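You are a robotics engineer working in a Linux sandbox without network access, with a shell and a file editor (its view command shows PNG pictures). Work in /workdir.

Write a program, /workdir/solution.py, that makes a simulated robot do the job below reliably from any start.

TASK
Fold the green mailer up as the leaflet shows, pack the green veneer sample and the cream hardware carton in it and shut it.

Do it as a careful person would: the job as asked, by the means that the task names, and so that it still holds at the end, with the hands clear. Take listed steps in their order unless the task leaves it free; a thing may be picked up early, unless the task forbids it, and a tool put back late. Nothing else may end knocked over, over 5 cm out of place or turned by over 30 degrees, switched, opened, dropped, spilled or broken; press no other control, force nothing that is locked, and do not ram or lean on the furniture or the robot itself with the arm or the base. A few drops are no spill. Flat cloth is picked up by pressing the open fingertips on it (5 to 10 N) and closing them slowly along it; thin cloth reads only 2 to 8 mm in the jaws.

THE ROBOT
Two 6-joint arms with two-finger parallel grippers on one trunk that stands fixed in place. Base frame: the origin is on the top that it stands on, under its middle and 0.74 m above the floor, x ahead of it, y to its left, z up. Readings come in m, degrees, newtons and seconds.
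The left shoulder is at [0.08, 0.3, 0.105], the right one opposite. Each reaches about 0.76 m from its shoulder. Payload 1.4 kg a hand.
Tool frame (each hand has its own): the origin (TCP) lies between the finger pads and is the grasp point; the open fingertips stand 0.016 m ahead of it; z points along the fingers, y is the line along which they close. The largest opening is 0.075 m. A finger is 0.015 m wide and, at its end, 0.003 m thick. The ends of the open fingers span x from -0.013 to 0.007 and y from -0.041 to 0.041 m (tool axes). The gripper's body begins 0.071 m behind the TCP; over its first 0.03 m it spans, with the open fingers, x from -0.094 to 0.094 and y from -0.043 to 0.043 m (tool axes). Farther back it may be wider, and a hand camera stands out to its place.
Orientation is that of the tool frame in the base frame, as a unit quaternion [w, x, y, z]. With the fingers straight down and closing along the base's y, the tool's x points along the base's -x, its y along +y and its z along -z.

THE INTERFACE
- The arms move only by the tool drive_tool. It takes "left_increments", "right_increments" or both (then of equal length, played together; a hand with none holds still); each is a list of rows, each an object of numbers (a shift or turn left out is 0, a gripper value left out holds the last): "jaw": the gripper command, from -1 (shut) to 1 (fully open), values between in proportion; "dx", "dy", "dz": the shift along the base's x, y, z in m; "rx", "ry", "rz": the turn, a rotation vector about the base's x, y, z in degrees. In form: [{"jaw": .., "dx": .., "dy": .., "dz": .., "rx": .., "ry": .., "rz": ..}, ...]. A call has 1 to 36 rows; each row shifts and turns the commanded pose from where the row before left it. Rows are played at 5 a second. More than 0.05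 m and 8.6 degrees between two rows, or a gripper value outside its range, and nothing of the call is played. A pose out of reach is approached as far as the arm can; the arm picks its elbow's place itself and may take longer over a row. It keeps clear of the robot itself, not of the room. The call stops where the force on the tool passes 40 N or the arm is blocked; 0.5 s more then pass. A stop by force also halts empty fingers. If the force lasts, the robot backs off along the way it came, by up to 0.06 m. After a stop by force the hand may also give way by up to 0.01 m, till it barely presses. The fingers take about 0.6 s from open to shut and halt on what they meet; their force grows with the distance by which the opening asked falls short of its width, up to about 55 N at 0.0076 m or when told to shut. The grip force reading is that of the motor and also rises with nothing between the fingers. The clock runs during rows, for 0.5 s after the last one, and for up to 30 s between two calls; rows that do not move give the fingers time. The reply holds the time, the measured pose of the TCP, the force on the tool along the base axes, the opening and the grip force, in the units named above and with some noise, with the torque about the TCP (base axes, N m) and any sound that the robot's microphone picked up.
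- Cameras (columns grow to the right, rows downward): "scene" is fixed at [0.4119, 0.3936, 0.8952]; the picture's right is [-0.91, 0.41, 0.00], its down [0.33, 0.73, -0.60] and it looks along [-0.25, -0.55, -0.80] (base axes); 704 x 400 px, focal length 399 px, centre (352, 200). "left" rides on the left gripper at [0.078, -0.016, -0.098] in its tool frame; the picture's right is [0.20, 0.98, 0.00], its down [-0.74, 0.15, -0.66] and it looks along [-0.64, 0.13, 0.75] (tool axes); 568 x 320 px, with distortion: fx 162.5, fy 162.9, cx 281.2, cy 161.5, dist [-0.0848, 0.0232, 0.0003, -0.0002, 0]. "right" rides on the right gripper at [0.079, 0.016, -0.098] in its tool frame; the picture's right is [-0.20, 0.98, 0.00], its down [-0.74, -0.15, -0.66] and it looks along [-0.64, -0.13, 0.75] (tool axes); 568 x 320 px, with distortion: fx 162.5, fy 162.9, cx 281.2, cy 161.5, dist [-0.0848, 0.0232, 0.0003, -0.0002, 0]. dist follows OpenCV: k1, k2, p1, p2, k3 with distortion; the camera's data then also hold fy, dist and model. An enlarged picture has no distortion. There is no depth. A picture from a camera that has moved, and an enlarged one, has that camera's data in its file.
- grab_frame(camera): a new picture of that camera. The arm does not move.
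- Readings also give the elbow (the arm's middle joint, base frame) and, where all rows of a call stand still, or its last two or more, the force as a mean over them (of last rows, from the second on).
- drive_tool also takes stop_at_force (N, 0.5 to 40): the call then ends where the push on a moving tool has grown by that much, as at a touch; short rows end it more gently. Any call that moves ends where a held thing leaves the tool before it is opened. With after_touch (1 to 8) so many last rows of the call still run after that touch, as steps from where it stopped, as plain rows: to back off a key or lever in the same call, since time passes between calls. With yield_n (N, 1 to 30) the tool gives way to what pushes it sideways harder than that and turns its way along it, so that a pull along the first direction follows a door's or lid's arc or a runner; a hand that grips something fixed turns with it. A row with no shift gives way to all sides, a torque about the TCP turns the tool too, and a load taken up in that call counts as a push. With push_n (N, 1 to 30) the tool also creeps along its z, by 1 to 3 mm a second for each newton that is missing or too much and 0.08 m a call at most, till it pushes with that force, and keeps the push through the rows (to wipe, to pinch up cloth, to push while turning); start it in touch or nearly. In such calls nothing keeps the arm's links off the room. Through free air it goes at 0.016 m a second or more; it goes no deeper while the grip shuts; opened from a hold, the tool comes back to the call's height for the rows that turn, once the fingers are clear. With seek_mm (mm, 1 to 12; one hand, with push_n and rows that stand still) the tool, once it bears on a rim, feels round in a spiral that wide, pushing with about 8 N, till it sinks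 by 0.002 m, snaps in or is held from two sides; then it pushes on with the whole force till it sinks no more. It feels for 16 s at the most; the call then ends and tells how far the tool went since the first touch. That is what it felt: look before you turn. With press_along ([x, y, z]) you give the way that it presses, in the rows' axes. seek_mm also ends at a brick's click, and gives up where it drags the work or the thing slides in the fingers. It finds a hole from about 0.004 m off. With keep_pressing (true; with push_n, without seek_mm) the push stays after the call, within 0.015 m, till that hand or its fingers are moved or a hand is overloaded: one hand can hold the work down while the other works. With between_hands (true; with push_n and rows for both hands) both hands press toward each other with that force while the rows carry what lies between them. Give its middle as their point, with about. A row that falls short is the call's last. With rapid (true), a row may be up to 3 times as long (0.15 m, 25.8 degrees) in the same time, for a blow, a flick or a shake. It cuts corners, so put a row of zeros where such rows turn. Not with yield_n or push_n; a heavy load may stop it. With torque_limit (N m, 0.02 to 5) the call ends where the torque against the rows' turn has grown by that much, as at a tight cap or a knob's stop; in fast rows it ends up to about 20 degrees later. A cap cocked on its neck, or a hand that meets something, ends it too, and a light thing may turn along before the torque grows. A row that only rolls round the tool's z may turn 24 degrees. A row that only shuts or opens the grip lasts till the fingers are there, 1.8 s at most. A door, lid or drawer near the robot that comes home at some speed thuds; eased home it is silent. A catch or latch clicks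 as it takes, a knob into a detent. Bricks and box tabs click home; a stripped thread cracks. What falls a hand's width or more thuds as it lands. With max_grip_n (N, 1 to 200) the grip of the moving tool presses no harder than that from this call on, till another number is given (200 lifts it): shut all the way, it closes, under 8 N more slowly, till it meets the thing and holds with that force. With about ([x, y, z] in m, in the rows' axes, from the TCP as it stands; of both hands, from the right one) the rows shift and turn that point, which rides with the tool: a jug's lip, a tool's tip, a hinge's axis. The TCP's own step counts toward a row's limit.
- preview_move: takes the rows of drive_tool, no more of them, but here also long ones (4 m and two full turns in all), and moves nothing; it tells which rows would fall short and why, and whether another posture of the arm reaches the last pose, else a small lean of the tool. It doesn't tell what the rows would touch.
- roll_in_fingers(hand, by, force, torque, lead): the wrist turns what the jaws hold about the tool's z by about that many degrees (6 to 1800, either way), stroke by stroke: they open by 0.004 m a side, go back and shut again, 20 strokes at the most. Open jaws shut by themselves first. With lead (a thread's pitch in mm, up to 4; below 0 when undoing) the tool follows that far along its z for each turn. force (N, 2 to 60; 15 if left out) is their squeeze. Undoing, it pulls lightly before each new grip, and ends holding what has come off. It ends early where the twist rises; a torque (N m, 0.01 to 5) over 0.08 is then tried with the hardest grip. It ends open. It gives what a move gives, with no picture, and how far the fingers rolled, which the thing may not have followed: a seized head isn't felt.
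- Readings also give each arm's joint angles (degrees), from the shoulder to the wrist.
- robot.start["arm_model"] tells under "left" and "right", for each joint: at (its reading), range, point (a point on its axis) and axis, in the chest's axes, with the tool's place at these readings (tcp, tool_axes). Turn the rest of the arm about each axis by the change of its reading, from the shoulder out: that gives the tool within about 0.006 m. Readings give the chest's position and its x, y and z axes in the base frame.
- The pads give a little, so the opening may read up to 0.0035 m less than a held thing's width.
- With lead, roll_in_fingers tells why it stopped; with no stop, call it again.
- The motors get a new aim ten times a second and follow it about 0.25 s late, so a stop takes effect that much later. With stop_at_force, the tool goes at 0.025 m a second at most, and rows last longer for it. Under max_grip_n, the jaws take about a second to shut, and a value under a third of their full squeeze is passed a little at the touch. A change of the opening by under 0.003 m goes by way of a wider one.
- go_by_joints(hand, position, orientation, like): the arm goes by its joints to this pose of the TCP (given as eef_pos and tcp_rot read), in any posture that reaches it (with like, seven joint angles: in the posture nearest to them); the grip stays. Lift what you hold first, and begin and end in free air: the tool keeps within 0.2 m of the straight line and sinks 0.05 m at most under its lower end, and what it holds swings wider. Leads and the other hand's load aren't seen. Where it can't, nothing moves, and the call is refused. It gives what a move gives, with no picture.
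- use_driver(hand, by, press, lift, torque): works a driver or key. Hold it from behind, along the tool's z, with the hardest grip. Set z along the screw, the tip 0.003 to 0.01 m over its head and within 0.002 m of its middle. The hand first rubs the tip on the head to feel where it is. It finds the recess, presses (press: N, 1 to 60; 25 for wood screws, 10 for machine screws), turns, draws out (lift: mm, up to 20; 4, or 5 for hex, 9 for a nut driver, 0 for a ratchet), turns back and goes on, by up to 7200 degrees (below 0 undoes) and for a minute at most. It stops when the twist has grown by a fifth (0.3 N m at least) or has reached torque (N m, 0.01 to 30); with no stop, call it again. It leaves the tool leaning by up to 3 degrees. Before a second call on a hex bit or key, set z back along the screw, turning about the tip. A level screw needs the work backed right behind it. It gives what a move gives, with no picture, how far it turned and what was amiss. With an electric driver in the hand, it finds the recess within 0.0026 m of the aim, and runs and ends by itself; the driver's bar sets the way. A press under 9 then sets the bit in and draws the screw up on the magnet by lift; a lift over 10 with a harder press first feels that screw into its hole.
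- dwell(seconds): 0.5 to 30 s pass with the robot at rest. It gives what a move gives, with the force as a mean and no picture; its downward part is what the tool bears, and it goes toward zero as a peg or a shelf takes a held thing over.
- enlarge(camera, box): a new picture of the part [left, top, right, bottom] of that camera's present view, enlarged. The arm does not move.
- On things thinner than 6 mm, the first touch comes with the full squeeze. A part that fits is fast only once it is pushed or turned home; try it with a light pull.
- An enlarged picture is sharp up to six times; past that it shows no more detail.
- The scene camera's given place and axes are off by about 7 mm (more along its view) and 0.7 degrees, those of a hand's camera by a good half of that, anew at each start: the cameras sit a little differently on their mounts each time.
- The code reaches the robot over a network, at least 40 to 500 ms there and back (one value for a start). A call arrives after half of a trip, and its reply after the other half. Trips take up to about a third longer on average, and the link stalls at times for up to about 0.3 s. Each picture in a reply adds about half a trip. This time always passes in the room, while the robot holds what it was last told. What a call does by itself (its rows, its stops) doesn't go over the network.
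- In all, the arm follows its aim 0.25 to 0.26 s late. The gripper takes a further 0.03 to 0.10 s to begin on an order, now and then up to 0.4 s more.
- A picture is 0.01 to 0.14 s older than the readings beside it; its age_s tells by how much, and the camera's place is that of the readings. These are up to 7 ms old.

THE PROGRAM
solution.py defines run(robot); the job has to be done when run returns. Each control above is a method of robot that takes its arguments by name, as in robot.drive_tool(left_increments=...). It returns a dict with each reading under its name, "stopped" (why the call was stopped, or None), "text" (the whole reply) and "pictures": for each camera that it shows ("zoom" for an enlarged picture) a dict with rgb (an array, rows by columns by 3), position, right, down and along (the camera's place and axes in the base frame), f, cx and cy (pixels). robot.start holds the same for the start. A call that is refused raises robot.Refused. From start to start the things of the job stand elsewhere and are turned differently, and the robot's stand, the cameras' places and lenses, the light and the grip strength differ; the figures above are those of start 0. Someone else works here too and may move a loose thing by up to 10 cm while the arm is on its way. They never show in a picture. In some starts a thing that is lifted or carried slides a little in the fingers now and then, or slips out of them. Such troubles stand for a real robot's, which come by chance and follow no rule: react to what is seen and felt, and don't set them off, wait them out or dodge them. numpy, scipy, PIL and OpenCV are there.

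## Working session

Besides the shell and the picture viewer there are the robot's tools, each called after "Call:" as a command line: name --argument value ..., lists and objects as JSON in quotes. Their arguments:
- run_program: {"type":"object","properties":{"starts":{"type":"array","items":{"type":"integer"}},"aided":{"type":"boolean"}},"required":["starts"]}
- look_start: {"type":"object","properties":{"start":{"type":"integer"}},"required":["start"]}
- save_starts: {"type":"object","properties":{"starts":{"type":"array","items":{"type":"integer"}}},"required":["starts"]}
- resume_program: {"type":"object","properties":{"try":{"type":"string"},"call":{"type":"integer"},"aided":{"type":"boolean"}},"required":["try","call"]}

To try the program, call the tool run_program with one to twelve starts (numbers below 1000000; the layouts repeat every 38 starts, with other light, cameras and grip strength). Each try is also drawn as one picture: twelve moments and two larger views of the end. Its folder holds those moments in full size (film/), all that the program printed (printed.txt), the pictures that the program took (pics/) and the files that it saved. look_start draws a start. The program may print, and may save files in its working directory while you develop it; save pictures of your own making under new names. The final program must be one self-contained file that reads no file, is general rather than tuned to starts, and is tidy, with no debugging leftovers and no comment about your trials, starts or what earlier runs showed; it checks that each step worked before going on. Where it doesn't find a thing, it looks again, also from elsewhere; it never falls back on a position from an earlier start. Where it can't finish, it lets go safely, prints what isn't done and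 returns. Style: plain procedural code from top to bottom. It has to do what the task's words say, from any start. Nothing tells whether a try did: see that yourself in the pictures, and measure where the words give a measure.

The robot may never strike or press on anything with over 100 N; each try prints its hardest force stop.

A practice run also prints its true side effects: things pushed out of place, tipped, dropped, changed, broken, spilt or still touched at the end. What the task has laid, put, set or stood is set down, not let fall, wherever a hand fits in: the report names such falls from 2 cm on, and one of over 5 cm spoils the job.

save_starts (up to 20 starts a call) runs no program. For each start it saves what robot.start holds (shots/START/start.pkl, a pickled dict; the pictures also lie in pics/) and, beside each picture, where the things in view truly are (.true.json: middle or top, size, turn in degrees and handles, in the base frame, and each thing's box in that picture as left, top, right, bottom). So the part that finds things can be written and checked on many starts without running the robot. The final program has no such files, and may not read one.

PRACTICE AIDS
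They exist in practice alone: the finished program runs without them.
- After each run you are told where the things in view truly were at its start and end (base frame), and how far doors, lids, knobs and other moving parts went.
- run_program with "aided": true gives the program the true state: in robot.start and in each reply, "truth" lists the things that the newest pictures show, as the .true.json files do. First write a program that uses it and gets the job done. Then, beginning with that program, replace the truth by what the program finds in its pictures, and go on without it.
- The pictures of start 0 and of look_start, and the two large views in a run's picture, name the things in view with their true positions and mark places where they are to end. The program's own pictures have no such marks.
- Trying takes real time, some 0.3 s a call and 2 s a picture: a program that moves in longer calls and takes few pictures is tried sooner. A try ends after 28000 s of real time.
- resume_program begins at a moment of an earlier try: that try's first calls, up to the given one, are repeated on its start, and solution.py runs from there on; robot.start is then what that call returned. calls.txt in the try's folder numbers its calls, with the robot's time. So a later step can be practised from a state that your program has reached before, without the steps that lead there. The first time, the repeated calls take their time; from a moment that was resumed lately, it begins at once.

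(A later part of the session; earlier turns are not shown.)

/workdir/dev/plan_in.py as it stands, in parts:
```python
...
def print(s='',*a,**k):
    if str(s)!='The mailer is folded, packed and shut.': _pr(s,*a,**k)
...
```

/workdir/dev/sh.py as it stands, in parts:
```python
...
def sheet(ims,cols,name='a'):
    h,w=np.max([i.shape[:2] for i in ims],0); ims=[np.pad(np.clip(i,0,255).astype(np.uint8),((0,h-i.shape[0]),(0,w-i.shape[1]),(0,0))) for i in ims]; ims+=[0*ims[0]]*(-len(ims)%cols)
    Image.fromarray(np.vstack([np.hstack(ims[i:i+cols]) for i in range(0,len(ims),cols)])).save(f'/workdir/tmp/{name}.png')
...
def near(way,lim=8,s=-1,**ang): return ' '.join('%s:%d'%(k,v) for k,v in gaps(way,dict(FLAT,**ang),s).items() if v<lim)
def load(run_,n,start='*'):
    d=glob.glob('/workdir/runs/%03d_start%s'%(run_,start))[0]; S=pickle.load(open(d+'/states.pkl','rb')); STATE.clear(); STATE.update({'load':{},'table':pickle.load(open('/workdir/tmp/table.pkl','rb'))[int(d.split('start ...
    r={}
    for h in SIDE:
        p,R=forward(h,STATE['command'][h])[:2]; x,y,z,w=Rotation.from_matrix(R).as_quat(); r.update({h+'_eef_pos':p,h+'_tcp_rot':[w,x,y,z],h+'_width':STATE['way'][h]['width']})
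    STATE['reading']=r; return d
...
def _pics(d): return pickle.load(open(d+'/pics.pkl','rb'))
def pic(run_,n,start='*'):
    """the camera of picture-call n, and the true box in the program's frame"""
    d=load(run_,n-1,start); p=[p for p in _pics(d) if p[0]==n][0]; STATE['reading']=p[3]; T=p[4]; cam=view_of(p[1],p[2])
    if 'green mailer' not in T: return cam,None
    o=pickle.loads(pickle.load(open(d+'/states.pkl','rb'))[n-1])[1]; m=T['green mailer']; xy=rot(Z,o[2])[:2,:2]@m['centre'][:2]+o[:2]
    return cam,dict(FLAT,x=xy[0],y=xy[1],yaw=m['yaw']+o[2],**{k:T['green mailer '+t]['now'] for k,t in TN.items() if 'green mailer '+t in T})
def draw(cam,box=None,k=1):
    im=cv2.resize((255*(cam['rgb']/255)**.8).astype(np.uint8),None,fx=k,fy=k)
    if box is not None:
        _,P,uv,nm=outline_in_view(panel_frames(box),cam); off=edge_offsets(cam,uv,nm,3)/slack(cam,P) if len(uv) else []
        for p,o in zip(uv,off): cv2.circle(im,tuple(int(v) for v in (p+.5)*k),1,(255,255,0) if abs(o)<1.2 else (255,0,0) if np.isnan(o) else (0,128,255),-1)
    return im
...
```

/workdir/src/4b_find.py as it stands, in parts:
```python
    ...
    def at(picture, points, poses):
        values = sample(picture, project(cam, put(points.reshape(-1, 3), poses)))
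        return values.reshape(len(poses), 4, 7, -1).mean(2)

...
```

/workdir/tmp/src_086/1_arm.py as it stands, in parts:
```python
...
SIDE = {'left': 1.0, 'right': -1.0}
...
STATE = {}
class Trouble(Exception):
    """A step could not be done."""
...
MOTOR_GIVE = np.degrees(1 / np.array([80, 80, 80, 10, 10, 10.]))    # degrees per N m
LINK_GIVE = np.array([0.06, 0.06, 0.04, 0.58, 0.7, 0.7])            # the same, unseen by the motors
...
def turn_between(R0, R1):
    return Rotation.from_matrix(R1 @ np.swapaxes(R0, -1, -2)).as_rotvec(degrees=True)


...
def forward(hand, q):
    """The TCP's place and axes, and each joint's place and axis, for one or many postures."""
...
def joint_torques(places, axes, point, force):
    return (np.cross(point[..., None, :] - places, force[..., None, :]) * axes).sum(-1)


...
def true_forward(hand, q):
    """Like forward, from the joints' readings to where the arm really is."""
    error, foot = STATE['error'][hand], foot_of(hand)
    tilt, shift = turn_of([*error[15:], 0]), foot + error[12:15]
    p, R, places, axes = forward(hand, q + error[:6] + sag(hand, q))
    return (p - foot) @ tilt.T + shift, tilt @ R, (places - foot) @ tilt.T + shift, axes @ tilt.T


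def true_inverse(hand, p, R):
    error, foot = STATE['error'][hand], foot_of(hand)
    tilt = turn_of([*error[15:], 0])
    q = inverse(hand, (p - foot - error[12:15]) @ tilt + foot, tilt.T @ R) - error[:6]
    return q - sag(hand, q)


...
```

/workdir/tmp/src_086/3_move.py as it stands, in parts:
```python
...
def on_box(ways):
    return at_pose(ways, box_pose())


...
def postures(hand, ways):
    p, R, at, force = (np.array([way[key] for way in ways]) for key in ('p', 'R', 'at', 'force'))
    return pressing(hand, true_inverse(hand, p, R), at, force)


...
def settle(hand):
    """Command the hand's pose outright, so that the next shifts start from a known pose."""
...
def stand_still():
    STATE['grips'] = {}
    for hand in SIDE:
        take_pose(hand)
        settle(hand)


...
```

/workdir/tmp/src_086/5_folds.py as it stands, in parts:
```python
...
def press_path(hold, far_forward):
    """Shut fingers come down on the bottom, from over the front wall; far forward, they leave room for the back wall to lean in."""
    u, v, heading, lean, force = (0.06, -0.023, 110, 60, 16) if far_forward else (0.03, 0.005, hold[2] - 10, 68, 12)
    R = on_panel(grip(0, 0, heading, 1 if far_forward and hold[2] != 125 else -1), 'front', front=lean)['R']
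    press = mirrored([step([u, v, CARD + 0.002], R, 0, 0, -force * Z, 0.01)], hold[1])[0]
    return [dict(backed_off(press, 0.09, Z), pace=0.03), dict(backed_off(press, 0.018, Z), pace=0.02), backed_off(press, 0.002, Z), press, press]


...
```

```bash
cd /workdir && cat src/1_arm.py; cat > tmp/q.py <<'E'
exec(open('dev/sh.py').read())
d=load(86,18,16)
S=pickle.load(open(d+'/states.pkl','rb'))
for n in (30,31,32,33,34,35,36,37,38,39,40,44,45,46,47,48,49,50,51,52,53,54):
    s=pickle.loads(S[n])[0]; print(n,np.round(s['command']['right'],1))
for p in _pics(d):
    if p[1]=='right' and p[0]<700:
        s=pickle.loads(S[p[0]-1])[0]; q=np.delete(p[3]['right_joint angles'],2); e=q-s['command']['right']
        if abs(e).max()>2.5: print(p[0],np.round(q),np.round(e,1),p[3]['right_contact_force'])
E
python3 tmp/q.py | head -60; sed -n 28,56p runs/086_start16/calls.txt | tr '\n' ';'
```

```text
"""Fold the green mailer, pack the veneer sample and the hardware carton in it and shut it.

Lengths are in metres and angles in degrees. The mailer's own axes are u (along the front wall),
v (toward the lid) and z; a name that ends in + or - is the panel on that side of u.
"""
import re
from contextlib import suppress
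from itertools import product

import cv2
import numpy as np
from scipy.spatial.transform import Rotation

X, Y, Z = np.eye(3)
SIDE = {'left': 1.0, 'right': -1.0}
OTHER = {'left': 'right', 'right': 'left'}
STATE = {}


class Trouble(Exception):
    """A step could not be done."""


# ---------------------------------------------------------------- the arms

JOINT_LOW = np.array([-148, -88, 24, -88, 2, -118.])
JOINT_HIGH = np.array([173, 118, 175, 88, 178, 118.])
MOTOR_GIVE = np.degrees(1 / np.array([80, 80, 80, 10, 10, 10.]))    # degrees per N m
LINK_GIVE = np.array([0.06, 0.06, 0.04, 0.58, 0.7, 0.7])            # the same, unseen by the motors
TIP = np.array([-0.001, 0, 0.015])
OPEN = 0.075
# An arm's errors: six joint offsets, the camera's shift and turn, the foot's shift and tilt.
ERROR_GUESS = np.r_[np.zeros(16), -1.0]
ERROR_SPREAD = np.r_[1.2, 0.8, 0.8, 2.5, 2.5, 2.5, [0.004] * 3, [0.35] * 3, 0.012, 0.004, 0.003, 0.4, 0.6]


def sin(deg):
    return np.sin(np.radians(deg))


def cos(deg):
    return np.cos(np.radians(deg))


def unit(v):
    return v / np.linalg.norm(v, axis=-1, keepdims=True)


def rot(axis, deg):
    K = np.cross(np.eye(3), unit(np.asarray(axis, float)))
    deg = np.asarray(deg, float)[..., None, None]
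    return np.eye(3) + sin(deg) * K + (1 - cos(deg)) * (K @ K)


def turn_of(vector):
    return Rotation.from_rotvec(vector, degrees=True).as_matrix()


def turn_between(R0, R1):
    return Rotation.from_matrix(R1 @ np.swapaxes(R0, -1, -2)).as_rotvec(degrees=True)


def put(points, poses):
    """Points in a thing's own axes, at each of the poses (x, y, yaw)."""
    x, y, yaw = np.moveaxis(np.asarray(poses, float), -1, 0)[..., None]
    u, v, z = points.T
    return np.stack([x + u * cos(yaw) - v * sin(yaw), y + u * sin(yaw) + v * cos(yaw), z + 0 * x], -1)


def lattice(*ranges):
    return np.stack(np.meshgrid(*ranges, indexing='ij'), -1).reshape(-1, len(ranges))


def foot_of(hand):
    return np.array([0.06, 0.3 * SIDE[hand], 0.105])


def forward(hand, q):
    """The TCP's place and axes, and each joint's place and axis, for one or many postures."""
    s, q = SIDE[hand], np.moveaxis(np.asarray(q, float), -1, 0)
    swing = rot(Z, -s * q[0])
    pitch = swing @ rot(Y, q[1] + q[2] + q[3] - 180)
    lean = pitch @ rot(X, s * (q[4] - 90))
    R = lean @ rot(Z, s * q[5]) * [-1, 1, -1]
    shoulder = foot_of(hand) + swing @ [0.02, 0, 0]
    elbow = shoulder + swing @ rot(Y, q[1]) @ [0, 0, 0.264]
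    wrist = elbow + swing @ rot(Y, q[1] + q[2] - 90) @ [0.245, 0, 0.06]
    knuckle = wrist + pitch @ [0, 0, -0.074]
    places = np.stack([shoulder - swing @ [0.02, 0, 0], shoulder, elbow, wrist, knuckle, knuckle], -2)
    axes = np.stack([-s * swing @ Z, swing @ Y, swing @ Y, swing @ Y, s * pitch @ X, s * lean @ Z], -2)
    return knuckle + R @ [0.044, 0, 0.1663], R, places, axes


def inverse(hand, p, R):
    """The joint angles for a pose of the TCP; out of reach, the elbow's falls below its range."""
    s = SIDE[hand]
    w = p - R @ [0.044, 0, 0.1663] - foot_of(hand)
    swing = np.arctan2(w[..., 1], w[..., 0])
    M = rot(Z, -np.degrees(swing)) @ R * [-1, 1, -1]
    pitch = np.arctan2(M[..., 0, 2], M[..., 2, 2])
    lean = np.arcsin(np.clip(-M[..., 1, 2], -1, 1))
    roll = np.arctan2(M[..., 1, 0], M[..., 1, 1])
    r = np.hypot(w[..., 0], w[..., 1]) - 0.02 + 0.074 * np.sin(pitch)
    z = w[..., 2] + 0.074 * np.cos(pitch)
    upper, fore = 0.264, np.hypot(0.245, 0.06)
    c = (r * r + z * z - upper ** 2 - fore ** 2) / (2 * upper * fore)
    bend = np.arccos(np.clip(c, -1, 1))
    shoulder = np.arctan2(r, z) - np.arctan2(fore * np.sin(bend), upper + fore * np.cos(bend))
    elbow = bend + np.arctan2(0.06, 0.245)
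    return np.degrees(np.stack([-s * swing, shoulder, elbow - np.maximum(c - 1, 0),
                                pitch - shoulder - elbow + np.pi, np.pi / 2 + s * lean, s * roll], -1))


def joint_room(q):
    return np.minimum(q - JOINT_LOW, JOINT_HIGH - q).min(-1)


def joint_torques(places, axes, point, force):
    return (np.cross(point[..., None, :] - places, force[..., None, :]) * axes).sum(-1)


def sag(hand, q):
    """How far the arm's weight bends each joint beyond its reading."""
    p, R, places, axes = forward(hand, q)
    loads = ((1.4, places[..., 1:3, :].mean(-2)), (1.0, places[..., 2:4, :].mean(-2)),
             (0.45, places[..., 4, :] + 0.04 * SIDE[hand] * axes[..., 4, :]),
             (0.4, p + R @ [-0.044, 0, -0.16]), (0.7, p + R @ [-0.035, 0, -0.09]))
    return LINK_GIVE * sum(joint_torques(places, axes, middle, -9.8 * mass * Z) * (np.arange(6) <= link + 1)
                           for link, (mass, middle) in enumerate(loads))


def true_forward(hand, q):
    """Like forward, from the joints' readings to where the arm really is."""
    error, foot = STATE['error'][hand], foot_of(hand)
    tilt, shift = turn_of([*error[15:], 0]), foot + error[12:15]
    p, R, places, axes = forward(hand, q + error[:6] + sag(hand, q))
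    return (p - foot) @ tilt.T + shift, tilt @ R, (places - foot) @ tilt.T + shift, axes @ tilt.T


def true_inverse(hand, p, R):
    error, foot = STATE['error'][hand], foot_of(hand)
    tilt = turn_of([*error[15:], 0])
    q = inverse(hand, (p - foot - error[12:15]) @ tilt + foot, tilt.T @ R) - error[:6]
    return q - sag(hand, q)


def read_pose(hand):
    w, *xyz = STATE['reading'][hand + '_tcp_rot']
    return np.array(STATE['reading'][hand + '_eef_pos'], float), Rotation.from_quat([*xyz, w]).as_matrix()


def joints(hand):
    return inverse(hand, *read_pose(hand))


def opening(hand):
    return STATE['reading'][hand + '_width']


def with_radii(middles, radii):
    return np.concatenate([middles, np.broadcast_to(np.array(radii)[:, None], middles.shape[:-1] + (1,))], -1)


def tool_balls(hand, p, R, width):
    """Balls (x, y, z, radius) that cover the two fingers (4 each), the gripper's body and its camera."""
    w, s = width / 2 + 0.003, SIDE[hand]
    finger = np.array([[-0.002, w, 0.009, 0.007], [-0.011, w, -0.010, 0.018],
                       [-0.02, w, -0.04, 0.027], [-0.068, w, -0.05, 0.027]])
    tool = np.vstack([finger, finger * [1, -1, 1, 1],
                      [[-0.025, 0, -0.085, 0.048], [-0.06, 0, -0.085, 0.048], [-0.044, 0, -0.13, 0.04],
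                       [-0.044, 0, -0.166, 0.045], [0.015, 0, -0.13, 0.02], [0.05, -0.01 * s, -0.122, 0.02],
                       [0.083, -0.016 * s, -0.106, 0.024]]])
    return with_radii(p[..., None, :] + tool[:, :3] @ np.swapaxes(R, -1, -2), tool[:, 3])


def arm_balls(hand, q, width):
    """Balls that cover the hand (the first 15), the upper arm (6) and the forearm."""
    p, R, places, axes = true_forward(hand, q)
    shoulder, elbow, wrist, knuckle = (places[..., j, :] for j in (1, 2, 3, 4))
    bend = elbow + 0.057 * (wrist - elbow) + 0.231 * np.cross(wrist - elbow, axes[..., 2, :])
    links = [shoulder + (elbow - shoulder) * t for t in np.linspace(0, 1, 6)]
    links += [bend + (wrist - bend) * t for t in np.linspace(0.2, 1, 5)] + [knuckle + 0.065 * SIDE[hand] * axes[..., 4, :]]
    radii = [0.065] + [0.045] * 4 + [0.058] + [0.045] * 5 + [0.048]
    return np.concatenate([tool_balls(hand, p, R, width), with_radii(np.stack(links, -2), radii)], -2)


30 [-40. -30. 105.  75.  90.   0.]
31 [-138.8   -5.1  111.    76.7   42.    37.3]
32 [-138.4   -5.4  110.4   76.9   42.4   37.5]
33 [-138.4   -5.4  110.4   76.9   42.4   37.5]
34 [-138.8   -5.1  111.    76.7   42.    37.3]
35 [-138.4   -5.2  110.7   76.9   42.2   37.2]
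36 [-138.4   -5.2  110.7   76.9   42.2   37.2]
37 [-129.2  -11.5  122.5   65.3   50.3   81.9]
38 [-129.7  -11.   122.5   65.4   50.    81.1]
39 [-129.7  -11.   122.5   65.4   50.    81.1]
40 [-129.2  -11.5  122.5   65.3   50.3   81.9]
44 [-109.1   -8.9   95.8   71.8   60.2   63.2]
45 [-135.3  -33.3  116.1   79.1   70.1  105.5]
46 [-135.7  -33.3  115.9   79.2   69.3  104.6]
47 [-135.7  -33.3  115.9   79.2   69.3  104.6]
48 [-135.3  -33.3  116.1   79.1   70.1  105.5]
49 [-135.4  -33.5  116.3   79.1   70.1  105.5]
50 [-135.4  -33.5  116.3   79.1   70.1  105.5]
51 [-126.8  -11.6   91.8   79.7   79.7   91.5]
52 [-126.2  -11.9   92.1   79.6   79.9   92.7]
53 [-126.2  -11.9   92.1   79.6   79.9   92.7]
54 [-126.8  -11.6   91.8   79.7   79.7   91.5]
13 [154. -46. 138.  68. 135. -55.] [-0.4  0.7 -0.4 -6.6  1.3 -0. ] [-2.8, 5.6, 4.2]
138 [12. 28. 90. 76. 57. 34.] [ 0.   0.2 -0.2 -3.1  0.4 -0.4] [-0.9, 0.4, -0.9]
398 [30.  8. 71. 74. 60. 47.] [ 0.3 -1.7  2.9 -2.5  0.6  0.5] [0.0, -0.2, -0.2]
428 [-36. -27. 145.  75.  24.  10.] [-1.5  0.9 -0.4  3.3  0.7 -2.7] [-0.6, -1.6, 0.1]
28 75.3 s drive_tool;29 75.5 s grab_frame;30 79.5 s drive_tool;31 86.0 s drive_tool;32 86.9 s go_by_joints;33 87.8 s go_by_joints;34 89.5 s drive_tool;35 90.4 s go_by_joints;36 91.3 s go_by_joints;37 93.9 s drive_tool;38 94.8 s go_by_joints;39 95.6 s go_by_joints;40 97.4 s drive_tool;41 98.3 s go_by_joints;42 99.1 s go_by_joints;43 101.5 s drive_tool;44 101.6 s grab_frame;45 105.3 s drive_tool;46 106.2 s go_by_joints;47 107.1 s go_by_joints;48 108.8 s drive_tool;49 109.7 s go_by_joints;50 110.6 s go_by_joints;51 112.8 s drive_tool;52 113.7 s go_by_joints;53 114.6 s go_by_joints;54 116.3 s drive_tool;55 117.2 s go_by_joints;56 118.1 s go_by_joints;
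```

```bash
cd /workdir && grep -h "stopped" runs/0[678]*/log.txt | sed -E 's/^ *! [0-9]+ //; s/row [0-9]+/row N/; s/(left|right) hand/H/; s/[0-9.]+ N/x N/' | cut -c1-170 | sort | uniq -c | sort -rn | head -12; grep -c "was blocked$" runs/0[78]*/log.txt | grep -v ":0" | tr '\n' ' '; ./lt 86 12 116-141
```

```text
     72 stopped in row N (H): the held thing left the tool
     68 stopped in row N (H): the arm was blocked
     13 stopped in row N (H): the force on the tool passed its limit at x N 
     10 stopped in row N (H): the arm was blocked (hand on something outside)
      1 the left forearm leant on something, up to x N | stopped in row N (H): the force on the tool passed its limit at 40 N 
runs/078_start16/log.txt:3 runs/086_start16/log.txt:65 l#116 l 0.91 M31,-37,-48 e1,2,0; >#116 overfold_back_wall; plan r13(32,-31,-132) -1 135; .119 ta621 r[0 -1 -2]F[0 0 0]w2 F=68; .120 br648 r[3 0 2]F[1 0 0]w2 tilt2 F=65 B=32; l#123 l 0.90 M31,-34,-99 e-1,0,1 tilt2; .124 re611 r[0 -1 -3]F[0 -1 -1]w40 F=60; l#128 l 0.97 M31,-34,-99 e0,1,1; .130 ta621 l[0 -2 3]F[-1 -1 0]w2 tilt2 F=66; .131 br648 l[2 0 7]F[-1 0 0]w2 tilt4 F=63; l#134 r 0.72 M31,-32,-132 e-3,1,0 tilt4; .135 re611 l[2 -1 -1]F[1 2 0]w40 F=60; ! 138 stopped in row 11 (left hand): the arm was blocked (hand on something outside); TROUBLE#140 a move was cut short move_hands>play; state F=50
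```

```bash
cd /workdir && cat src/8_steps.py
```

```text
# ---------------------------------------------------------------- holding and sliding the mailer

def held(wall, **options):
    """The holding hand's waypoint, for the pose at which it has the mailer."""
    return at_pose([front_hold(STATE['hold'], wall, **options)], STATE['held at'])[0]


def hold_wall(wall, **options):
    move(STATE['hold'][0], [held(wall, **options)], rest=1)
    STATE['box']['front'] = wall


def release(kept_upright=False):
    """Let go of the front wall; it springs back unless something keeps it upright."""
    if STATE['hold']:
        wall = 84 if kept_upright else easy_wall() if STATE['folded'] else min(68, STATE['box']['front'])
        hold = STATE['hold']
        STATE.update(hold=None, grips={})
        STATE['box']['front'] = wall if wall > 80 else min(60, wall)
        away, astride, shut = at_pose(hold_path(hold, wall)[:3], STATE['held at'])
        move(hold[0], [shut, astride, astride, away])


def take_hold(hold):
    if hold != STATE['hold']:
        if STATE['hold']:
            release()
            rest(OTHER[hold[0]])
            look('front', hand=hold[0])
        rest(OTHER[hold[0]])
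        visit(hold[0], on_box(hold_path(hold, easy_wall())), rest=1, max_grip_n=200)
        if not 0.001 < opening(hold[0]) < 0.005:
            raise Trouble('the front wall is not in the jaws')
        STATE.update({'hold': hold, 'held at': box_pose(), 'grips': {hold[0]: 0.0008}})
        STATE['box']['front'] = easy_wall()


def lift_free():
    """Lift the mailer off what it has caught on, and set it down again."""
    hand, wall = STATE['hold'][0], STATE['box']['front']
    move(hand, [held(52, lift=0.11) if STATE['box']['back'] < 20 else held(wall, lift=0.03)], rest=3)
    hold_wall(wall)


def bring(goal, last_hold=None):
    """Slide the mailer to the goal by its front wall, changing the hold where an arm runs out of room."""
    for _ in range(9):
        if (abs(wrapped(goal - box_pose())) < [0.008, 0.008, 3]).all():
            return
        stroke = next_stroke(goal, last_hold)
        if not stroke:
            drag_toward(goal)
            continue
        (hold, count, poses), wall = stroke, easy_wall()
        take_hold(hold)
        rest(OTHER[hold[0]])
        offset = STATE['held at'] - box_pose()
        move(hold[0], [held(wall)] + [at_pose([front_hold(hold, wall)], pose + offset)[0] for pose in poses[1:count]], rest=1)
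        STATE.update({'held at': poses[count - 1] + offset, 'box': dict(lying_at(poses[count - 1], STATE['box']), front=wall)})
        if lag(hold[0]) > 0.012:
            lift_free()
        look()
    raise Trouble('the mailer does not come to where it is needed')


def arrange(jobs, helps, **angles):
    """Lay the mailer where one of the jobs can be done, and give that job and the hold for it."""
    job, hold, goal = best_place(jobs, helps, **angles)[:3]
    bring(goal, hold)
    return (*job, hold)


def in_order(job_for, favoured):
    """The two sides in the order for a job: a favoured one first, unless the other leaves the arms far more room."""
    rooms = dict.fromkeys('+-', 0)
    for tag in rooms:
        with suppress(Trouble):
            rooms[tag] = best_place(*job_for(tag))[3] * (2.5 if tag in favoured else 1)
    return sorted(rooms, key=rooms.get, reverse=True)


def side_of(name):
    return 1 if name[-1] == '+' else -1


def expect(side, **angles):
    """Note the angles that the panels on that side should now have."""
    STATE['box'].update({name.replace('_', ' ') + ('+' if side > 0 else '-'): angle for name, angle in angles.items()})


def jobs_for(ways, sides=(1, -1)):
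    """The ways for the + side as jobs on the given sides, each for the hand that faces that side while the lid is away."""
    return [(hand, -SIDE[hand], mirrored(ways, -SIDE[hand])) for hand in SIDE if -SIDE[hand] in sides]


def clear_of_mailer(hand, way):
    balls = tool_balls(hand, way['p'], way['R'], way['width'])
    return (card_distance(panel_frames(STATE['box']), balls[:, :3], NAMES[1:]) - balls[:, 3]).min() > -0.006


def drag(spots, start, goal):
    """Press a finger on one of the spots of a thing and slide that from the start to the goal."""
    release()
    poses = np.linspace(start, goal, 6)
    for spot, lean in product(spots, (20, 36)):
        options = [(hand, step(spot, leaning(*angles), 0, force=-5 * Z, pace=0.02))
                   for angles in lattice(*[(0, lean, -lean)] * 2, range(0, 360, 30)) for hand in SIDE]
        rooms = [room_at(hand, [press, backed_off(press, 0.04)], poses, 15 * press['R'][2, 2] ** 4).min()
                 * clear_of_mailer(hand, at_pose([press], start)[0]) for hand, press in options]
        if max(rooms) > 1:
            break
    else:
        raise Trouble('no hand can slide it')
    hand, press = options[np.argmax(rooms)]
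    first, last = at_pose([press], start) + at_pose([press], goal)
    pull = press['force'] + 4.5 * unit(last['p'] - first['p'])
    rest(OTHER[hand])
    STATE['worker'] = hand
    visit(hand, [backed_off(first, 0.04), backed_off(first, 0.008), dict(first, pace=0.004), dict(first, force=pull), dict(last, force=pull),
                 last, backed_off(last, 0), backed_off(last, 0.04)])


def drag_toward(goal):
    """Slide the mailer a part of the way to the goal with a finger on its bottom."""
    shift = (goal - box_pose()) * [1, 1, 0]
    if np.linalg.norm(shift) < 0.02:
        raise Trouble('there is no way to turn the mailer')
    nearer = box_pose() + shift * min(1, 0.08 / np.linalg.norm(shift))
    drag([[0, -0.01, CARD + sum(ITEMS[name][2] for name in STATE['packed'])]], box_pose(), nearer)
    STATE['box'] = lying_at(nearer, STATE['box'])
    look(hand=STATE['worker'])


# ---------------------------------------------------------------- the folds

def raise_front_wall(name):
    wall = STATE['box'][name]
    path = pinch_path(wall, 0.03) if wall < 35 else overfold_path(wall, 0.03)
    options = [(hand, mirrored(path, side)) for hand in SIDE for side in (1, -1)]
    shifts = lattice(*[np.arange(-12, 13) * 0.02 if wall < 5 else [0]] * 2, [0])
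    poses = box_pose() + shifts
    clear = np.minimum(np.where(shifts.any(1), mailer_room(poses), 10), hold_room(poses).max(1) - 3)
    rooms = np.array([room_at(hand, ways, poses, np.minimum(clear, 10)) for hand, ways in options])
    k, i = np.unravel_index(np.where(rooms > 0, rooms - 4 * shifts.any(1) - 10 * np.linalg.norm(shifts, axis=1), -99).argmax(), rooms.shape)
    hand, ways = options[k]
    if rooms[k, i] <= 0:
        raise Trouble('no hand reaches the front wall')
    if shifts[i].any():
        drag([[0, 0.045, CARD]], box_pose(), poses[i])
        return STATE['box'].update(zip(POSE, poses[i]))
    if hand != STATE['worker']:
        STATE['worker'] = hand
        rest(OTHER[hand])
        look(hand=hand)
    ways = on_box(ways)
    if wall < 35:
        visit(hand, ways, max_grip_n=22)
    else:
        visit(hand, ways[:5], max_grip_n=22)
        move(hand, ways[5:], max_grip_n=200)
    STATE['box'][name] = wall + 20 if wall < 35 else 65


def lay_between_arms(_):
    """Slide the blank to where its back wall can be raised."""
    hold, goal = back_wall_place()[2:]
    bring(goal, hold)
    release()


def raise_back_wall(name):
    """One hand lifts the blank so that the other can take a wing; then it presses the bottom down while the other folds."""
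    top, (hand, side, ways), hold, goal = back_wall_place()
    bring(goal, hold)
    take_hold(hold)
    beside, astride, shut, low = on_box(ways[:4])
    travel(hand, beside)
    for lift in (0.12, 0.145, 0.095, 0.17):
        move(hold[0], [held(52, lift=lift)], rest=3)
        move(hand, [astride, shut], rest=2, max_grip_n=200)
        if opening(hand) > 0.001:
            break
        move(hand, [astride, beside])
    else:
        return hold_wall(68)
    move_hands({hand: [low], hold[0]: [held(68)]})
    STATE['box'].update({'front': 68, name: 18})
    expect(side, wing=15)
    STATE['bent wings'].add('+' if side > 0 else '-')
    release()
    press = on_box(press_path(hold, top > 100))
    visit(hold[0], press)
    move(hand, on_box(ways[4:]))
    move(hold[0], press[2::-1])
    STATE['box'][name] = 0.8 * top - 41
    STATE['worker'] = hand


def overfold_back_wall(name):
    hand, _, ways, hold = arrange(jobs_for(back_push_path(STATE['box'][name])), lambda hold, side: press_path(hold, True), back=114)
    release()
    press = on_box(press_path(hold, True))
    travel(hand, on_box(ways)[0])
    visit(hold[0], press)
    move(hand, on_box(ways[1:]))
    move(hold[0], press[2::-1])
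    STATE['box'][name] = 52


def back_wall_place():
    """How far the back wall can be folded by its wing, and the job, the hold and the mailer's pose for that."""
    choices = []
    for top, heading in ((116, 197), (97, 197), (86, 190), (84, 180)):
        with suppress(Trouble):
            choices.append((top, *best_place(jobs_for(wing_catch(heading) + back_path(top, heading)),
                                             lambda hold, side: [front_hold(hold, 52, 0.13)] + press_path(hold, top > 100))))
            if choices[-1][4] > 6:
                break
    if not choices:
        raise Trouble('there is no place where the back wall can be raised')
    return max(choices, key=lambda choice: choice[4])[:4]


def fold_ear(name):
    jobs = [job for path in ear_paths(name.split()[0]) for job in jobs_for(path, [side_of(name)])]
    hand, _, ways, hold = arrange(jobs, lambda hold, side: [front_hold(hold, 90, press=12)])
    take_hold(hold)
    hold_wall(90, press=12)
    visit(hand, on_box(ways))
    STATE['box'][name] = 60


def flap_job(name):
    return jobs_for(flap_path(), [side_of(name)]), lambda hold, side: [front_hold(hold, 70, 0.075), front_hold(hold, 54, press=8)]


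def raise_flap(name):
    """One hand lifts the blank so that the other gets under the side flap."""
    hand, _, ways, hold = arrange(*flap_job(name))
    take_hold(hold)
    ways = on_box(ways)
    visit(hand, ways[:2])
    hold_wall(70, lift=0.075)
    move(hand, ways[2:3])
    move_hands({hand: ways[3:4] * 3, hold[0]: [held(60, lift=0.025), held(54), held(54, press=8)]})
    move(hand, ways[4:])
    STATE['box'].update(front=55, back=STATE['box']['back'] - 4)
    expect(side_of(name), outer=58, front_ear=80, back_ear=72)


def first_wall_job(name):
    """The job of rolling this wall first, and the other hand's ways for it."""
    def helps(hold, side):
        holds = [front_hold(hold, 68, press=8), front_hold(hold, 84.5, press=10), hold_path(hold, 84)[0]]
        return holds + mirrored(ear_path_up(STATE['box']['back'], 87) + both_ears_path(), -side)
    return jobs_for(roll_path(True) + latch_path() + seat_path(), [side_of(name)]), helps


def roll_first_wall(name):
    """While the rolling hand keeps the front wall upright, the other rights the back wall by an ear and then grips both ears."""
    hand, side, _, hold = arrange(*first_wall_job(name))
    if STATE['box']['back'] < 48:
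        nudge_back_wall(hold[0], -side)
        hand, side, _, hold = arrange(*first_wall_job(name))
    ways, other = mirrored(roll_path(True), side), hold[0]
    take_hold(hold)
    hold_wall(68, press=8)
    visit(hand, on_box(ways[:6]), max_grip_n=200)
    hold_wall(84.5, press=10)
    move(hand, on_box(ways[6:8]))
    if lag(hand) > 0.015:
        raise Trouble('the side flap does not bend')
    release(kept_upright=True)
    expect(side, outer=90, top=35, inner=15, front_ear=90, back_ear=95)
    expect(-side, outer=54, front_ear=82)
    look(hand=other)
    ear, ears = (on_box(mirrored(path, -side)) for path in (ear_path_up(STATE['box']['back'], 87), both_ears_path()))
    visit(other, ear[:5], rest=1, max_grip_n=200)
    if opening(other) < 0.001:
        raise Trouble('the back ear is not in the jaws')
    move(other, ear[5:7], rest=1)
    if lag(other) > 0.014:
        raise Trouble('the back wall does not come upright')
    STATE['box'].update(front=84, back=84)
    expect(-side, outer=45, back_ear=82)
    move(hand, on_box(ways[8:12]), max_grip_n=200)
    move(other, ear[7:] + ears[:5])
    lock_wall(name, hand, on_box(ways[12:]))
    move(other, ears[5:])


def nudge_back_wall(hand, side):
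    """Lift the back wall a little by its ear, so that it comes to rest higher."""
    release()
    rest(OTHER[hand])
    look(hand=hand)
    ways = on_box(mirrored(ear_path_up(STATE['box']['back'], 70), side))
    visit(hand, ways + [backed_off(ways[-1], 0.06)], max_grip_n=200)
    look('front', 'back', hand=hand)


def straighten_wing(name):
    hand, _, ways, hold = arrange(jobs_for(wing_back_path(), [side_of(name)]), lambda hold, side: [front_hold(hold, 84, press=10)])
    take_hold(hold)
    hold_wall(83, press=10)
    visit(hand, on_box(ways))
    STATE['box'][name] = 0


def roll_second_wall(name):
    path = roll_path(False)
    hand, side, _, hold = arrange(jobs_for(path + latch_path() + seat_path(), [side_of(name)]), lambda hold, side: [front_hold(hold, 88, press=10)])
    take_hold(hold)
    hold_wall(82, press=10)
    ways = on_box(mirrored(path, side))
    visit(hand, ways[:5], max_grip_n=200)
    hold_wall(88, press=10)
    lock_wall(name, hand, ways[5:])


def seat_wall(name):
    hand, side, ways, hold = arrange(jobs_for(seat_path(), [side_of(name)]), lambda hold, side: [front_hold(hold, 88, press=10)])
    take_hold(hold)
    hold_wall(88, press=10)
    visit(hand, on_box(ways), max_grip_n=200)
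    expect(side, top=91, inner=89)


def lock_wall(name, hand, ways):
    """Roll the inner wall down along the ways and rub it home under a slackening grip, till its tabs click into their slots."""
    side, STATE['clicks'] = side_of(name), 0
    move(hand, ways, max_grip_n=200)
    if not 0.006 < opening(hand) < 0.014:
        raise Trouble('the side wall has not rolled over')
    lean, rub, loose, higher, *away = on_box(mirrored(latch_path(), side))
    for again in range(3):
        if not STATE['clicks']:
            move(hand, [loose, higher, dict(higher, width=0)] * bool(again) + [lean] * 4, max_grip_n=6)
            move(hand, [rub] * 5, max_grip_n=3)
    move(hand, [loose] * 2 + away, max_grip_n=200)
    expect(side, outer=90, top=82, inner=98, front_ear=90, back_ear=90)
    if not STATE['clicks']:
        visit(hand, on_box(mirrored(seat_path(), side)), max_grip_n=200)
    if not STATE['clicks']:
        raise Trouble('the tabs have not clicked home')
    STATE['folded'].append(name)


def fold_wing(name):
    hand, _, ways, hold = arrange(jobs_for(wing_path(), [side_of(name)]), lambda hold, side: [front_hold(hold, 88, press=10)])
    take_hold(hold)
    hold_wall(88, press=10)
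    visit(hand, on_box(ways[:-2]), max_grip_n=200)
    nipped = 0.004 < opening(hand) < 0.01
    move(hand, on_box(ways[-2:]))
    STATE['box'][name] = 91 if nipped else 60
    STATE['folded'] += [name] * nipped


def lay_lid(name):
    """Lay the lid over, at a place where it can be shut too."""
    if STATE['box'][name] < 15:
        paths = lid_path(0) + crease_path() + tuck_path(52, 66) + shut_path()
        STATE['worker'] = arrange(jobs_for(paths), lambda hold, side: mirrored(backing_path(), -side), lid=88)[0]
        release()
        look(hand=STATE['worker'])
    hand = STATE['worker']
    rest(OTHER[hand])
    visit(hand, on_box(mirrored(lid_path(STATE['box'][name]), -SIDE[hand])))
    STATE['box'][name] = 48


def shut_lid(name):
    """One hand creases the tuck flap and tucks it in, while the other backs the mailer."""
    hand, lid, tuck = STATE['worker'], STATE['box'][name], STATE['box']['tuck']
    other, side = OTHER[hand], -SIDE[hand]
    if tuck < 45:
        start = [on_tuck(angle, 0, 44, 1.2 * (angle > lid + 10)) for angle in np.linspace(lid - 14, 86, 5)]
        path = crease_path() + tuck_path(52, 66) + shut_path()
    else:
        path = tuck_path(lid, tuck) + shut_path()
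        start = path[:1]
    path = [way for way in path for _ in range(3)]
    backing = on_box(mirrored(backing_path() + [backer(way['force'][1]) for way in path], -side))
    rest(other)
    visit(hand, on_box(mirrored(start + start[-1:], side)))
    visit(other, backing[:2])
    move_hands({hand: on_box(mirrored(path, side)), other: backing[2:]})
    move(other, backing[:1])
    STATE['box'].update(lid=90, tuck=90)
```

```bash
cd /workdir && ./lt 86 11 | cut -c1-500; grep -A8 "overfold_back" runs/086_start11/log.txt | grep plan; grep -A2 "overfold_back" runs/086_start25/log.txt | grep plan; grep -A3 "raise_back" runs/08[3-6]*/log.txt | grep plan | cut -c6-; cat > tmp/q.py <<'E'
exec(open('dev/sh.py').read())
for h in (125,135):
  for s in (-1,1):
    w=press_path(('left',-1,h),True)[-1]
    print(h,s,near(w,12,s,front=60,back=30))
E
python3 tmp/q.py; cat dev/stepsB.py | head -60
```

```text
11: E#39 THERE IS NO PLACE WHERE BOTH HANDS REAC drag17(-10,-14) #58rafrwa drag3(2,-8) #63rafrwa drag3(0,-4) #68rafrwa #77rafrwa #83rafrwa #89rafrwa E#95 THERE IS NO PLACE WHERE BOTH HANDS REAC #123rabawa E#123 THERE IS NO PLACE WHERE BOTH HANDS REA #137ovbawa #165foeaf- #185foeab- #196foeaf+ #213foeab+ #224raflo+ #244raflo- E#274 THERE IS NO PLACE WHERE BOTH HANDS REA #274rofiwao+ ! 315 heard: click, click #320stw- #333rosewao- ! 340 heard: click, click #344sewao- #354sewao+ #371puin #397puin #
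 plan r13(24,-13,-96) -1 125
 plan l13(33,32,-48) 1 135
 plan l13(33,32,-48) 1 135
 plan l13(33,32,-48) 1 135
 plan l13(33,32,-48) 1 135
 plan l13(33,32,-48) 1 135
083_start10/log.txt- plan l12(26,-10,-67) 1 100
083_start13/log.txt- plan l13(27,-10,-60) 1 100
083_start17/log.txt- plan r12(31,10,-96) -1 125
083_start18/log.txt- plan l13(27,-10,-61) 1 100
083_start19/log.txt- plan l9(24,-3,-54) 1 125
083_start9/log.txt- plan l13(30,-18,-79) 1 100
086_start11/log.txt- plan l5(30,-42,-65) -1 85
086_start11/log.txt- plan l13(30,-42,-66) -1 100
086_start12/log.txt- plan l3(30,-44,-66) -1 85
086_start12/log.txt- plan l11(32,-37,-47) -1 100
086_start16/log.txt- plan l13(24,-14,-67) 1 100
086_start22/log.txt- plan l13(27,-10,-54) 1 100
086_start25/log.txt- plan r6(31,45,-115) 1 85
125 -1 base:-1 front:1 front ear-:2 table:0
125 1 base:-1 front:1 front ear-:2 table:0
135 -1 base:-1 front:1 outer-:11 front ear-:5 table:1
135 1 base:-1 front:1 outer-:11 front ear-:5 table:1
exec(open('/workdir/dev/sh.py').read())
class Got(Exception): pass
def catch(j,h,**k): raise Got(j,h,k)
def ask(f,*a):
    g=globals(); old=g['best_place']; g['best_place']=catch
    try: f(*a)
    except Got as e: return e.args
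    finally: g['best_place']=old
def stages(first='-'):
    second='+' if first=='-' else '-'; B=STATE['box']
    B.update(front=63); yield 'back',ask(back_wall_place)
    B.update(back=40); yield 'over',ask(overfold_back_wall,'back')
    B.update(back=52)
    for n in ('front ear'+first,'back ear'+first,'front ear'+second,'back ear'+second): yield n,ask(fold_ear,n); B[n]=60
    for t in (second,first): yield 'flap'+t,ask(raise_flap,'outer'+t); expect(side_of(t),outer=58,front_ear=80,back_ear=72)
    B.update(back=48); yield 'first'+first,ask(roll_first_wall,'outer'+first)
    B.update(back=85,front=84); expect(side_of(first),outer=90,top=85,inner=95,front_ear=90,back_ear=90); STATE['folded'].append(1)
    yield 'second'+second,ask(roll_second_wall,'outer'+second)
    expect(side_of(second),outer=90,top=85,inner=95,front_ear=90,back_ear=90); STATE['folded'].append(1); B.update(back=88,front=88)
    for t in '+-': yield 'seat'+t,ask(seat_wall,'outer'+t)
    for t in '+-': yield 'wing'+t,ask(fold_wing,'wing'+t); B['wing'+t]=91
    yield 'lid',ask(lay_lid,'lid')
def start(n):
    g=globals(); keep=g['rest']; g['rest']=lambda h:None; boot(n); g['rest']=keep
def table(n,only='',first='-',detail=0):
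    start(n); out=[]
    for name,(j,h,k) in stages(first):
        if only and not re.search(only,name): continue
        c=best_of(PLACES[::3] if not detail else PLACES,j,h,k)
        out.append(name+':'+('%s%.0f(%.0f,%.0f,%.0f)%d'%(c[0][0][0],c[3],*wrapped(c[2])*[100,100,1],c[1][2]*(-1 if c[1][1]==c[0][1] else 1)) if c else 'NONE'))
        if detail: print(n,out.pop()); diag(j,h,detail,**k)
    if out: print(n,*out,flush=True)
import copy
def prep(ns,only,first='+',k=1):
    "states and helps for one stage on several layouts"
    L=[]
    for n in ns:
        start(n)
        for name,(j,h,kw) in stages(first):
            if name==only:
                P=PLACES[np.random.default_rng(0).random(len(PLACES))<1/k]; P=P[mailer_room(P)>1]; P=P[room_at(OTHER[j[0][0]],[],P)>0]
                L.append((n,{a:(copy.deepcopy(b) if a in('box','folded') else b) for a,b in STATE.items()},P,j,h,kw)); break
    return L
def rate(L,ways,helps=None):
    out=[]
    for n,S,P,j,h,kw in L:
        STATE.clear(); STATE.update(S); c=best_of(P,[(a,s,mirrored(ways,s)) for a,s,_ in j],helps or h,kw)
        out.append((c[3],'%.0f(%.0f,%.0f,%.0f)%d'%(c[3],*wrapped(c[2])*[100,100,1],c[1][2]*(-1 if c[1][1]==c[0][1] else 1))) if c else (0,'-'))
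    return min(o[0] for o in out),' '.join(o[1] for o in out)
```

View /workdir/runs/086_start12/t140.png

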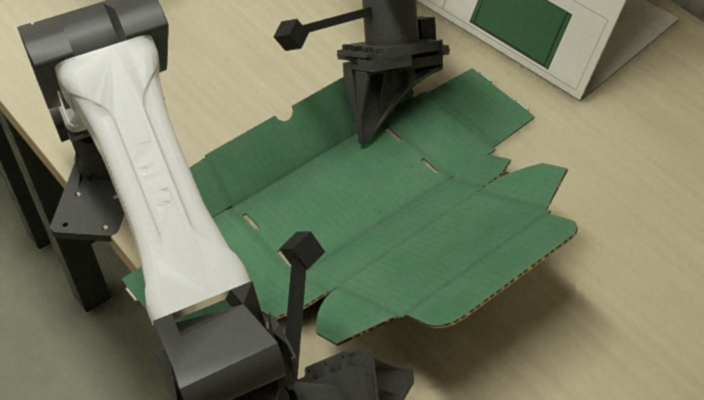

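```bash
cd /workdir && cat > tmp/q.py <<'E'
exec(open('dev/sh.py').read())
for r,s in ((86,11),(86,22),(86,16),(83,10),(83,17),(83,9)):
    d=load(r,30,s); S=pickle.load(open(d+'/states.pkl','rb')); L=[]
    for n in S:
        st=pickle.loads(S[n])[0]; STATE.update(st)
        for h,w in st['way'].items():
            if np.any(w['force']):
                q0=true_inverse(h,w['p'],w['R']); q=postures(h,[w])[0]; p,R=forward(h,np.array([q0,q]))[:2]
                L.append((round(1000*np.linalg.norm(p[1]-p[0])),round(np.linalg.norm(turn_between(R[0],R[1]))),n,h[0],round(np.linalg.norm(w['force']))))
    print(r,s,sorted(L)[::-1][:8:2])
for r,s,n,hold in ((86,12,137,('left',-1,135)),(86,25,170,('right',1,135))):
    load(r,n,s); h=hold[0]; w=on_box(press_path(hold,True))[-1]
    q0=true_inverse(h,w['p'],w['R']); q=postures(h,[w])[0]; p,R=forward(h,np.array([q0,q]))[:2]
    print(round(1000*np.linalg.norm(p[1]-p[0])),round(np.linalg.norm(turn_between(R[0],R[1]))),q0,q-q0)
E
python3 tmp/q.py
```

```text
86 11 [(91, 18, 161, 'l', 16), (91, 18, 159, 'l', 16), (88, 18, 309, 'l', 10), (78, 15, 213, 'l', 12)]
86 22 [(101, 24, 318, 'l', 19), (101, 24, 316, 'l', 19), (72, 14, 183, 'l', 16), (70, 14, 238, 'l', 12)]
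86 16 [(96, 23, 362, 'l', 19), (96, 23, 360, 'l', 19), (76, 15, 277, 'l', 12), (76, 15, 275, 'l', 12)]
83 10 [(105, 24, 261, 'l', 19), (105, 24, 259, 'l', 19), (72, 14, 191, 'l', 12), (72, 14, 189, 'l', 12)]
83 17 [(109, 24, 241, 'r', 19), (109, 24, 239, 'r', 19), (103, 21, 127, 'l', 16), (88, 18, 136, 'r', 16)]
83 9 [(109, 25, 271, 'l', 19), (109, 25, 269, 'l', 19), (94, 18, 146, 'l', 16), (71, 14, 214, 'l', 8)]
161 27 [ 56.698  52.04   65.633  26.59   75.488 104.295] [ 0.053  7.398  4.674 14.37   6.744 -2.21 ]
162 27 [ 54.884  55.893  58.442  29.75   75.253 100.366] [ 0.1    7.528  4.68  14.059  7.028 -2.21 ]
```

```bash
cd /workdir && ./ed <<'E'
sub('3','''    p, R, places, axes = true_forward(hand, q)
    return q + (MOTOR_GIVE + LINK_GIVE) * joint_torques(places, axes, p + (R @ at[..., None])[..., 0], force)''',
'''    p, R, places, axes = true_forward(hand, q)
    torques = joint_torques(places, axes, p + (R @ at[..., None])[..., 0], force)
    past = (MOTOR_GIVE + LINK_GIVE) * torques
    depth = (np.radians(past) * torques).sum(-1, keepdims=True) / np.maximum(np.linalg.norm(force, axis=-1, keepdims=True), 0.1)
    return q + past * 0.105 / np.maximum(depth, 0.105)''',
'the soft joints are aimed past their places."""','the soft joints are aimed past their places, though not too far."""',
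'''def take_up_again():''','''def only_lags(reply):
    """Whether the call was stopped only because an arm that touches nothing trailed its command."""
    return 'blocked' in (reply['stopped'] or '') and 'something' not in reply['text']


def take_up_again():''',
'''    if STATE['reading']['stopped']:
        stand_still()
        raise Trouble('a move was cut short')


def rows_for''','''    if only_lags(STATE['reading']):
        for hand in SIDE:
            settle(hand)
    elif STATE['reading']['stopped']:
        stand_still()
        raise Trouble('a move was cut short')


def rows_for''',
'''        unloaded = max(np.linalg.norm(reply[hand + '_contact_force']) for hand in tracks) < 10 and 'something' not in reply['text']
        gave_way = re.search(r'row (\\d+).*(held thing left%s)' % ('|blocked' * bool(unloaded)), reply['stopped'] or '')''',
'''        unloaded = only_lags(reply) and max(np.linalg.norm(reply[hand + '_contact_force']) for hand in tracks) < 20
        gave_way = re.search(r'row (\\d+).*(held thing left%s)' % ('|blocked' * bool(unloaded)), reply['stopped'] or '')''')
E
./lt 86 16 56-76 148-177 312-331 394-445| sed -E 's/! [0-9]+ stopped in row [0-9]+ \(right hand\): the arm was blocked/B/g'; ./lt 86 25 36-60
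```

```text
loc#63 v [3 -48 169] e [11 -2 2]; loc#67 h [-0 16 105] e [1 -0 1]; plan l13(24,-13,-66) 1 100; .70 mo056 r[-1 1 2]F[0 0 1]w51; .71 mo061 r[1 0 -4]F[1 1 -1]w51; .72 ri037 r[1 0 -3]F[1 0 -2]w51; ! 73 stopped in row 8 (right hand): the held thing left the tool; TROUBLE#75 the load has slipped out of the jaws move_item>carry>travel>play; state
.148 br648 r[1 -3 3]F[1 0 0]w2; l#151 l 0.67 M30,-4,-34 e-1,-1,1; l#154 l 0.71 M30,-4,-34 e-1,0,0; .155 re611 r[2 -3 -2]F[-1 0 0]w40 F=62; l#159 r 0.94 M30,-4,-34 e-2,-1,0; .161 ta621 r[0 1 2]F[-1 0 0]w2 F=67; .162 br648 r[0 5 4]F[-1 1 2]w2 tilt2; l#165 l 0.58 M27,-13,-66 e-4,-4,2 tilt2; l#168 l 0.65 M27,-13,-66 e0,1,0 tilt2; .170 br648 r[-1 3 3]F[-1 0 1]w2 tilt2; l#173 l 0.67 M26,-14,-66 e0,2,0 tilt2; l#176 l 0.67 M26,-14,-66 e0,2,0 tilt2; .177 re611 r[3 0 0]F[-1 0 -1]w40 F=62
l#312 l 0.84 M26,-1,-99 e-2,-1,1; plan r10(26,-1,-84) -1 135; plan l9(26,2,-96) 1 125; >#312 roll_first_wall outer-; plan l9(26,2,-96) 1 125; .314 br648 r[0 0 2]F[1 -1 0]w2 F=68; l#317 l 0.80 M28,2,-96 e-1,-2,1; B; B; TROUBLE#323 a move was cut short move_hands>play>take_up_again; state F=58; l#331 l 0.84 M28,2,-95 e-1,-2,0; >#331 roll_first_wall outer-; plan l9(26,2,-96) 1 125
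l#394 r 0.92 M26,-1,-71 e-4,-1,0; >#394 seat_wall outer-; plan l13(24,-4,-54) 1 125; .396 br648 l[-4 3 1]F[-1 2 1]w2; l#399 r 0.89 M26,-5,-55 e-1,-2,0; .400 re611 l[-2 -1 -4]F[0 0 -1]w40; l#404 r 0.84 M26,-5,-55 e-2,-3,1 ~F93; .406 ta621 r[0 1 2]F[0 0 2]w2; .407 se914 r[1 -2 0]F[0 -1 10]w2; .409 se915 l[1 0 1]F[-1 1 0]w30 t-=82 i-=97; l#412 l 0.92 M27,-5,-54 e1,-1,0; >#412 put_in; plan r13(24,-4,-108) -1 125; .413 re611 r[-1 -3 -1]F[-2 -1 -1]w40; l#417 l 0.90 M27,-5,-54 e2,-2,0; .419 ta621 l[0 -1 3]F[1 0 1]w2; .420 br648 l[-1 -3 3]F[-1 -1 1]w2; l#423 r 0.53 M26,-5,-108 e-3,-7,0; l#426 r 0.48 M26,-5,-108 e1,-7,1; l#429 r 0.43 M26,-5,-108 e1,-6,1; TROUBLE#429 the mailer does not look as expected look; state; .433 re611 l[-1 0 -2]F[0 0 0]w40; l#438 r 0.42 M26,-5,-108 e-4,-8,0 ~F113 ~o+68 ~o-107 ~be-107 ~w--4; l#441 r 0.57 M26,-5,-108 e-3,-3,1 ~F111 ~t-59 ~i-0 ~w--4; l#444 r 0.59 M26,-5,-108 e-5,-5,1 ~F93; >#444 put_in; plan r13(23,-5,-108) -1 125
loc#39 h [6 -10 73] e [5 -0 -1]; TROUBLE#39 there is no place where both hands reach the mailer best_place; plan r6(32,45,-114) 1 85; .42 mo056 l[-4 4 11]F[0 0 4]w0; TROUBLE#42 the veneer sample is not in the jaws move_item; state; .46 le568 l[0 0 -6]F[1 -1 -1]w20; loc#52 v [62 38 64] e [-8 5 3]; drag16(-4,0); ! 54 stopped in row 11 (left hand): the force on the tool passed its limit at 40 N; TROUBLE#56 a move was cut short move_hands>play; state; .60 le568 l[4 0 -4]F[1 -1 -2]w20
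```

```bash
cd /workdir && cat > tmp/q.py <<'E'
exec(open('dev/sh.py').read())
d=load(86,30,16); print([(p[0],p[1]) for p in _pics(d) if 160<p[0]<170 or 420<p[0]<445])
ims=[]
for n in (164,422,425,428):
    cam,box=pic(86,n,16); ims.append(draw(cam,box))
sheet(ims,2)
E
python3 tmp/q.py
```

```text
[(164, 'left'), (165, 'scene'), (167, 'left'), (168, 'scene'), (422, 'right'), (423, 'scene'), (425, 'right'), (426, 'scene'), (428, 'right'), (429, 'scene'), (430, 'scene'), (437, 'right'), (438, 'scene'), (440, 'right'), (441, 'scene'), (443, 'right'), (444, 'scene')]
```

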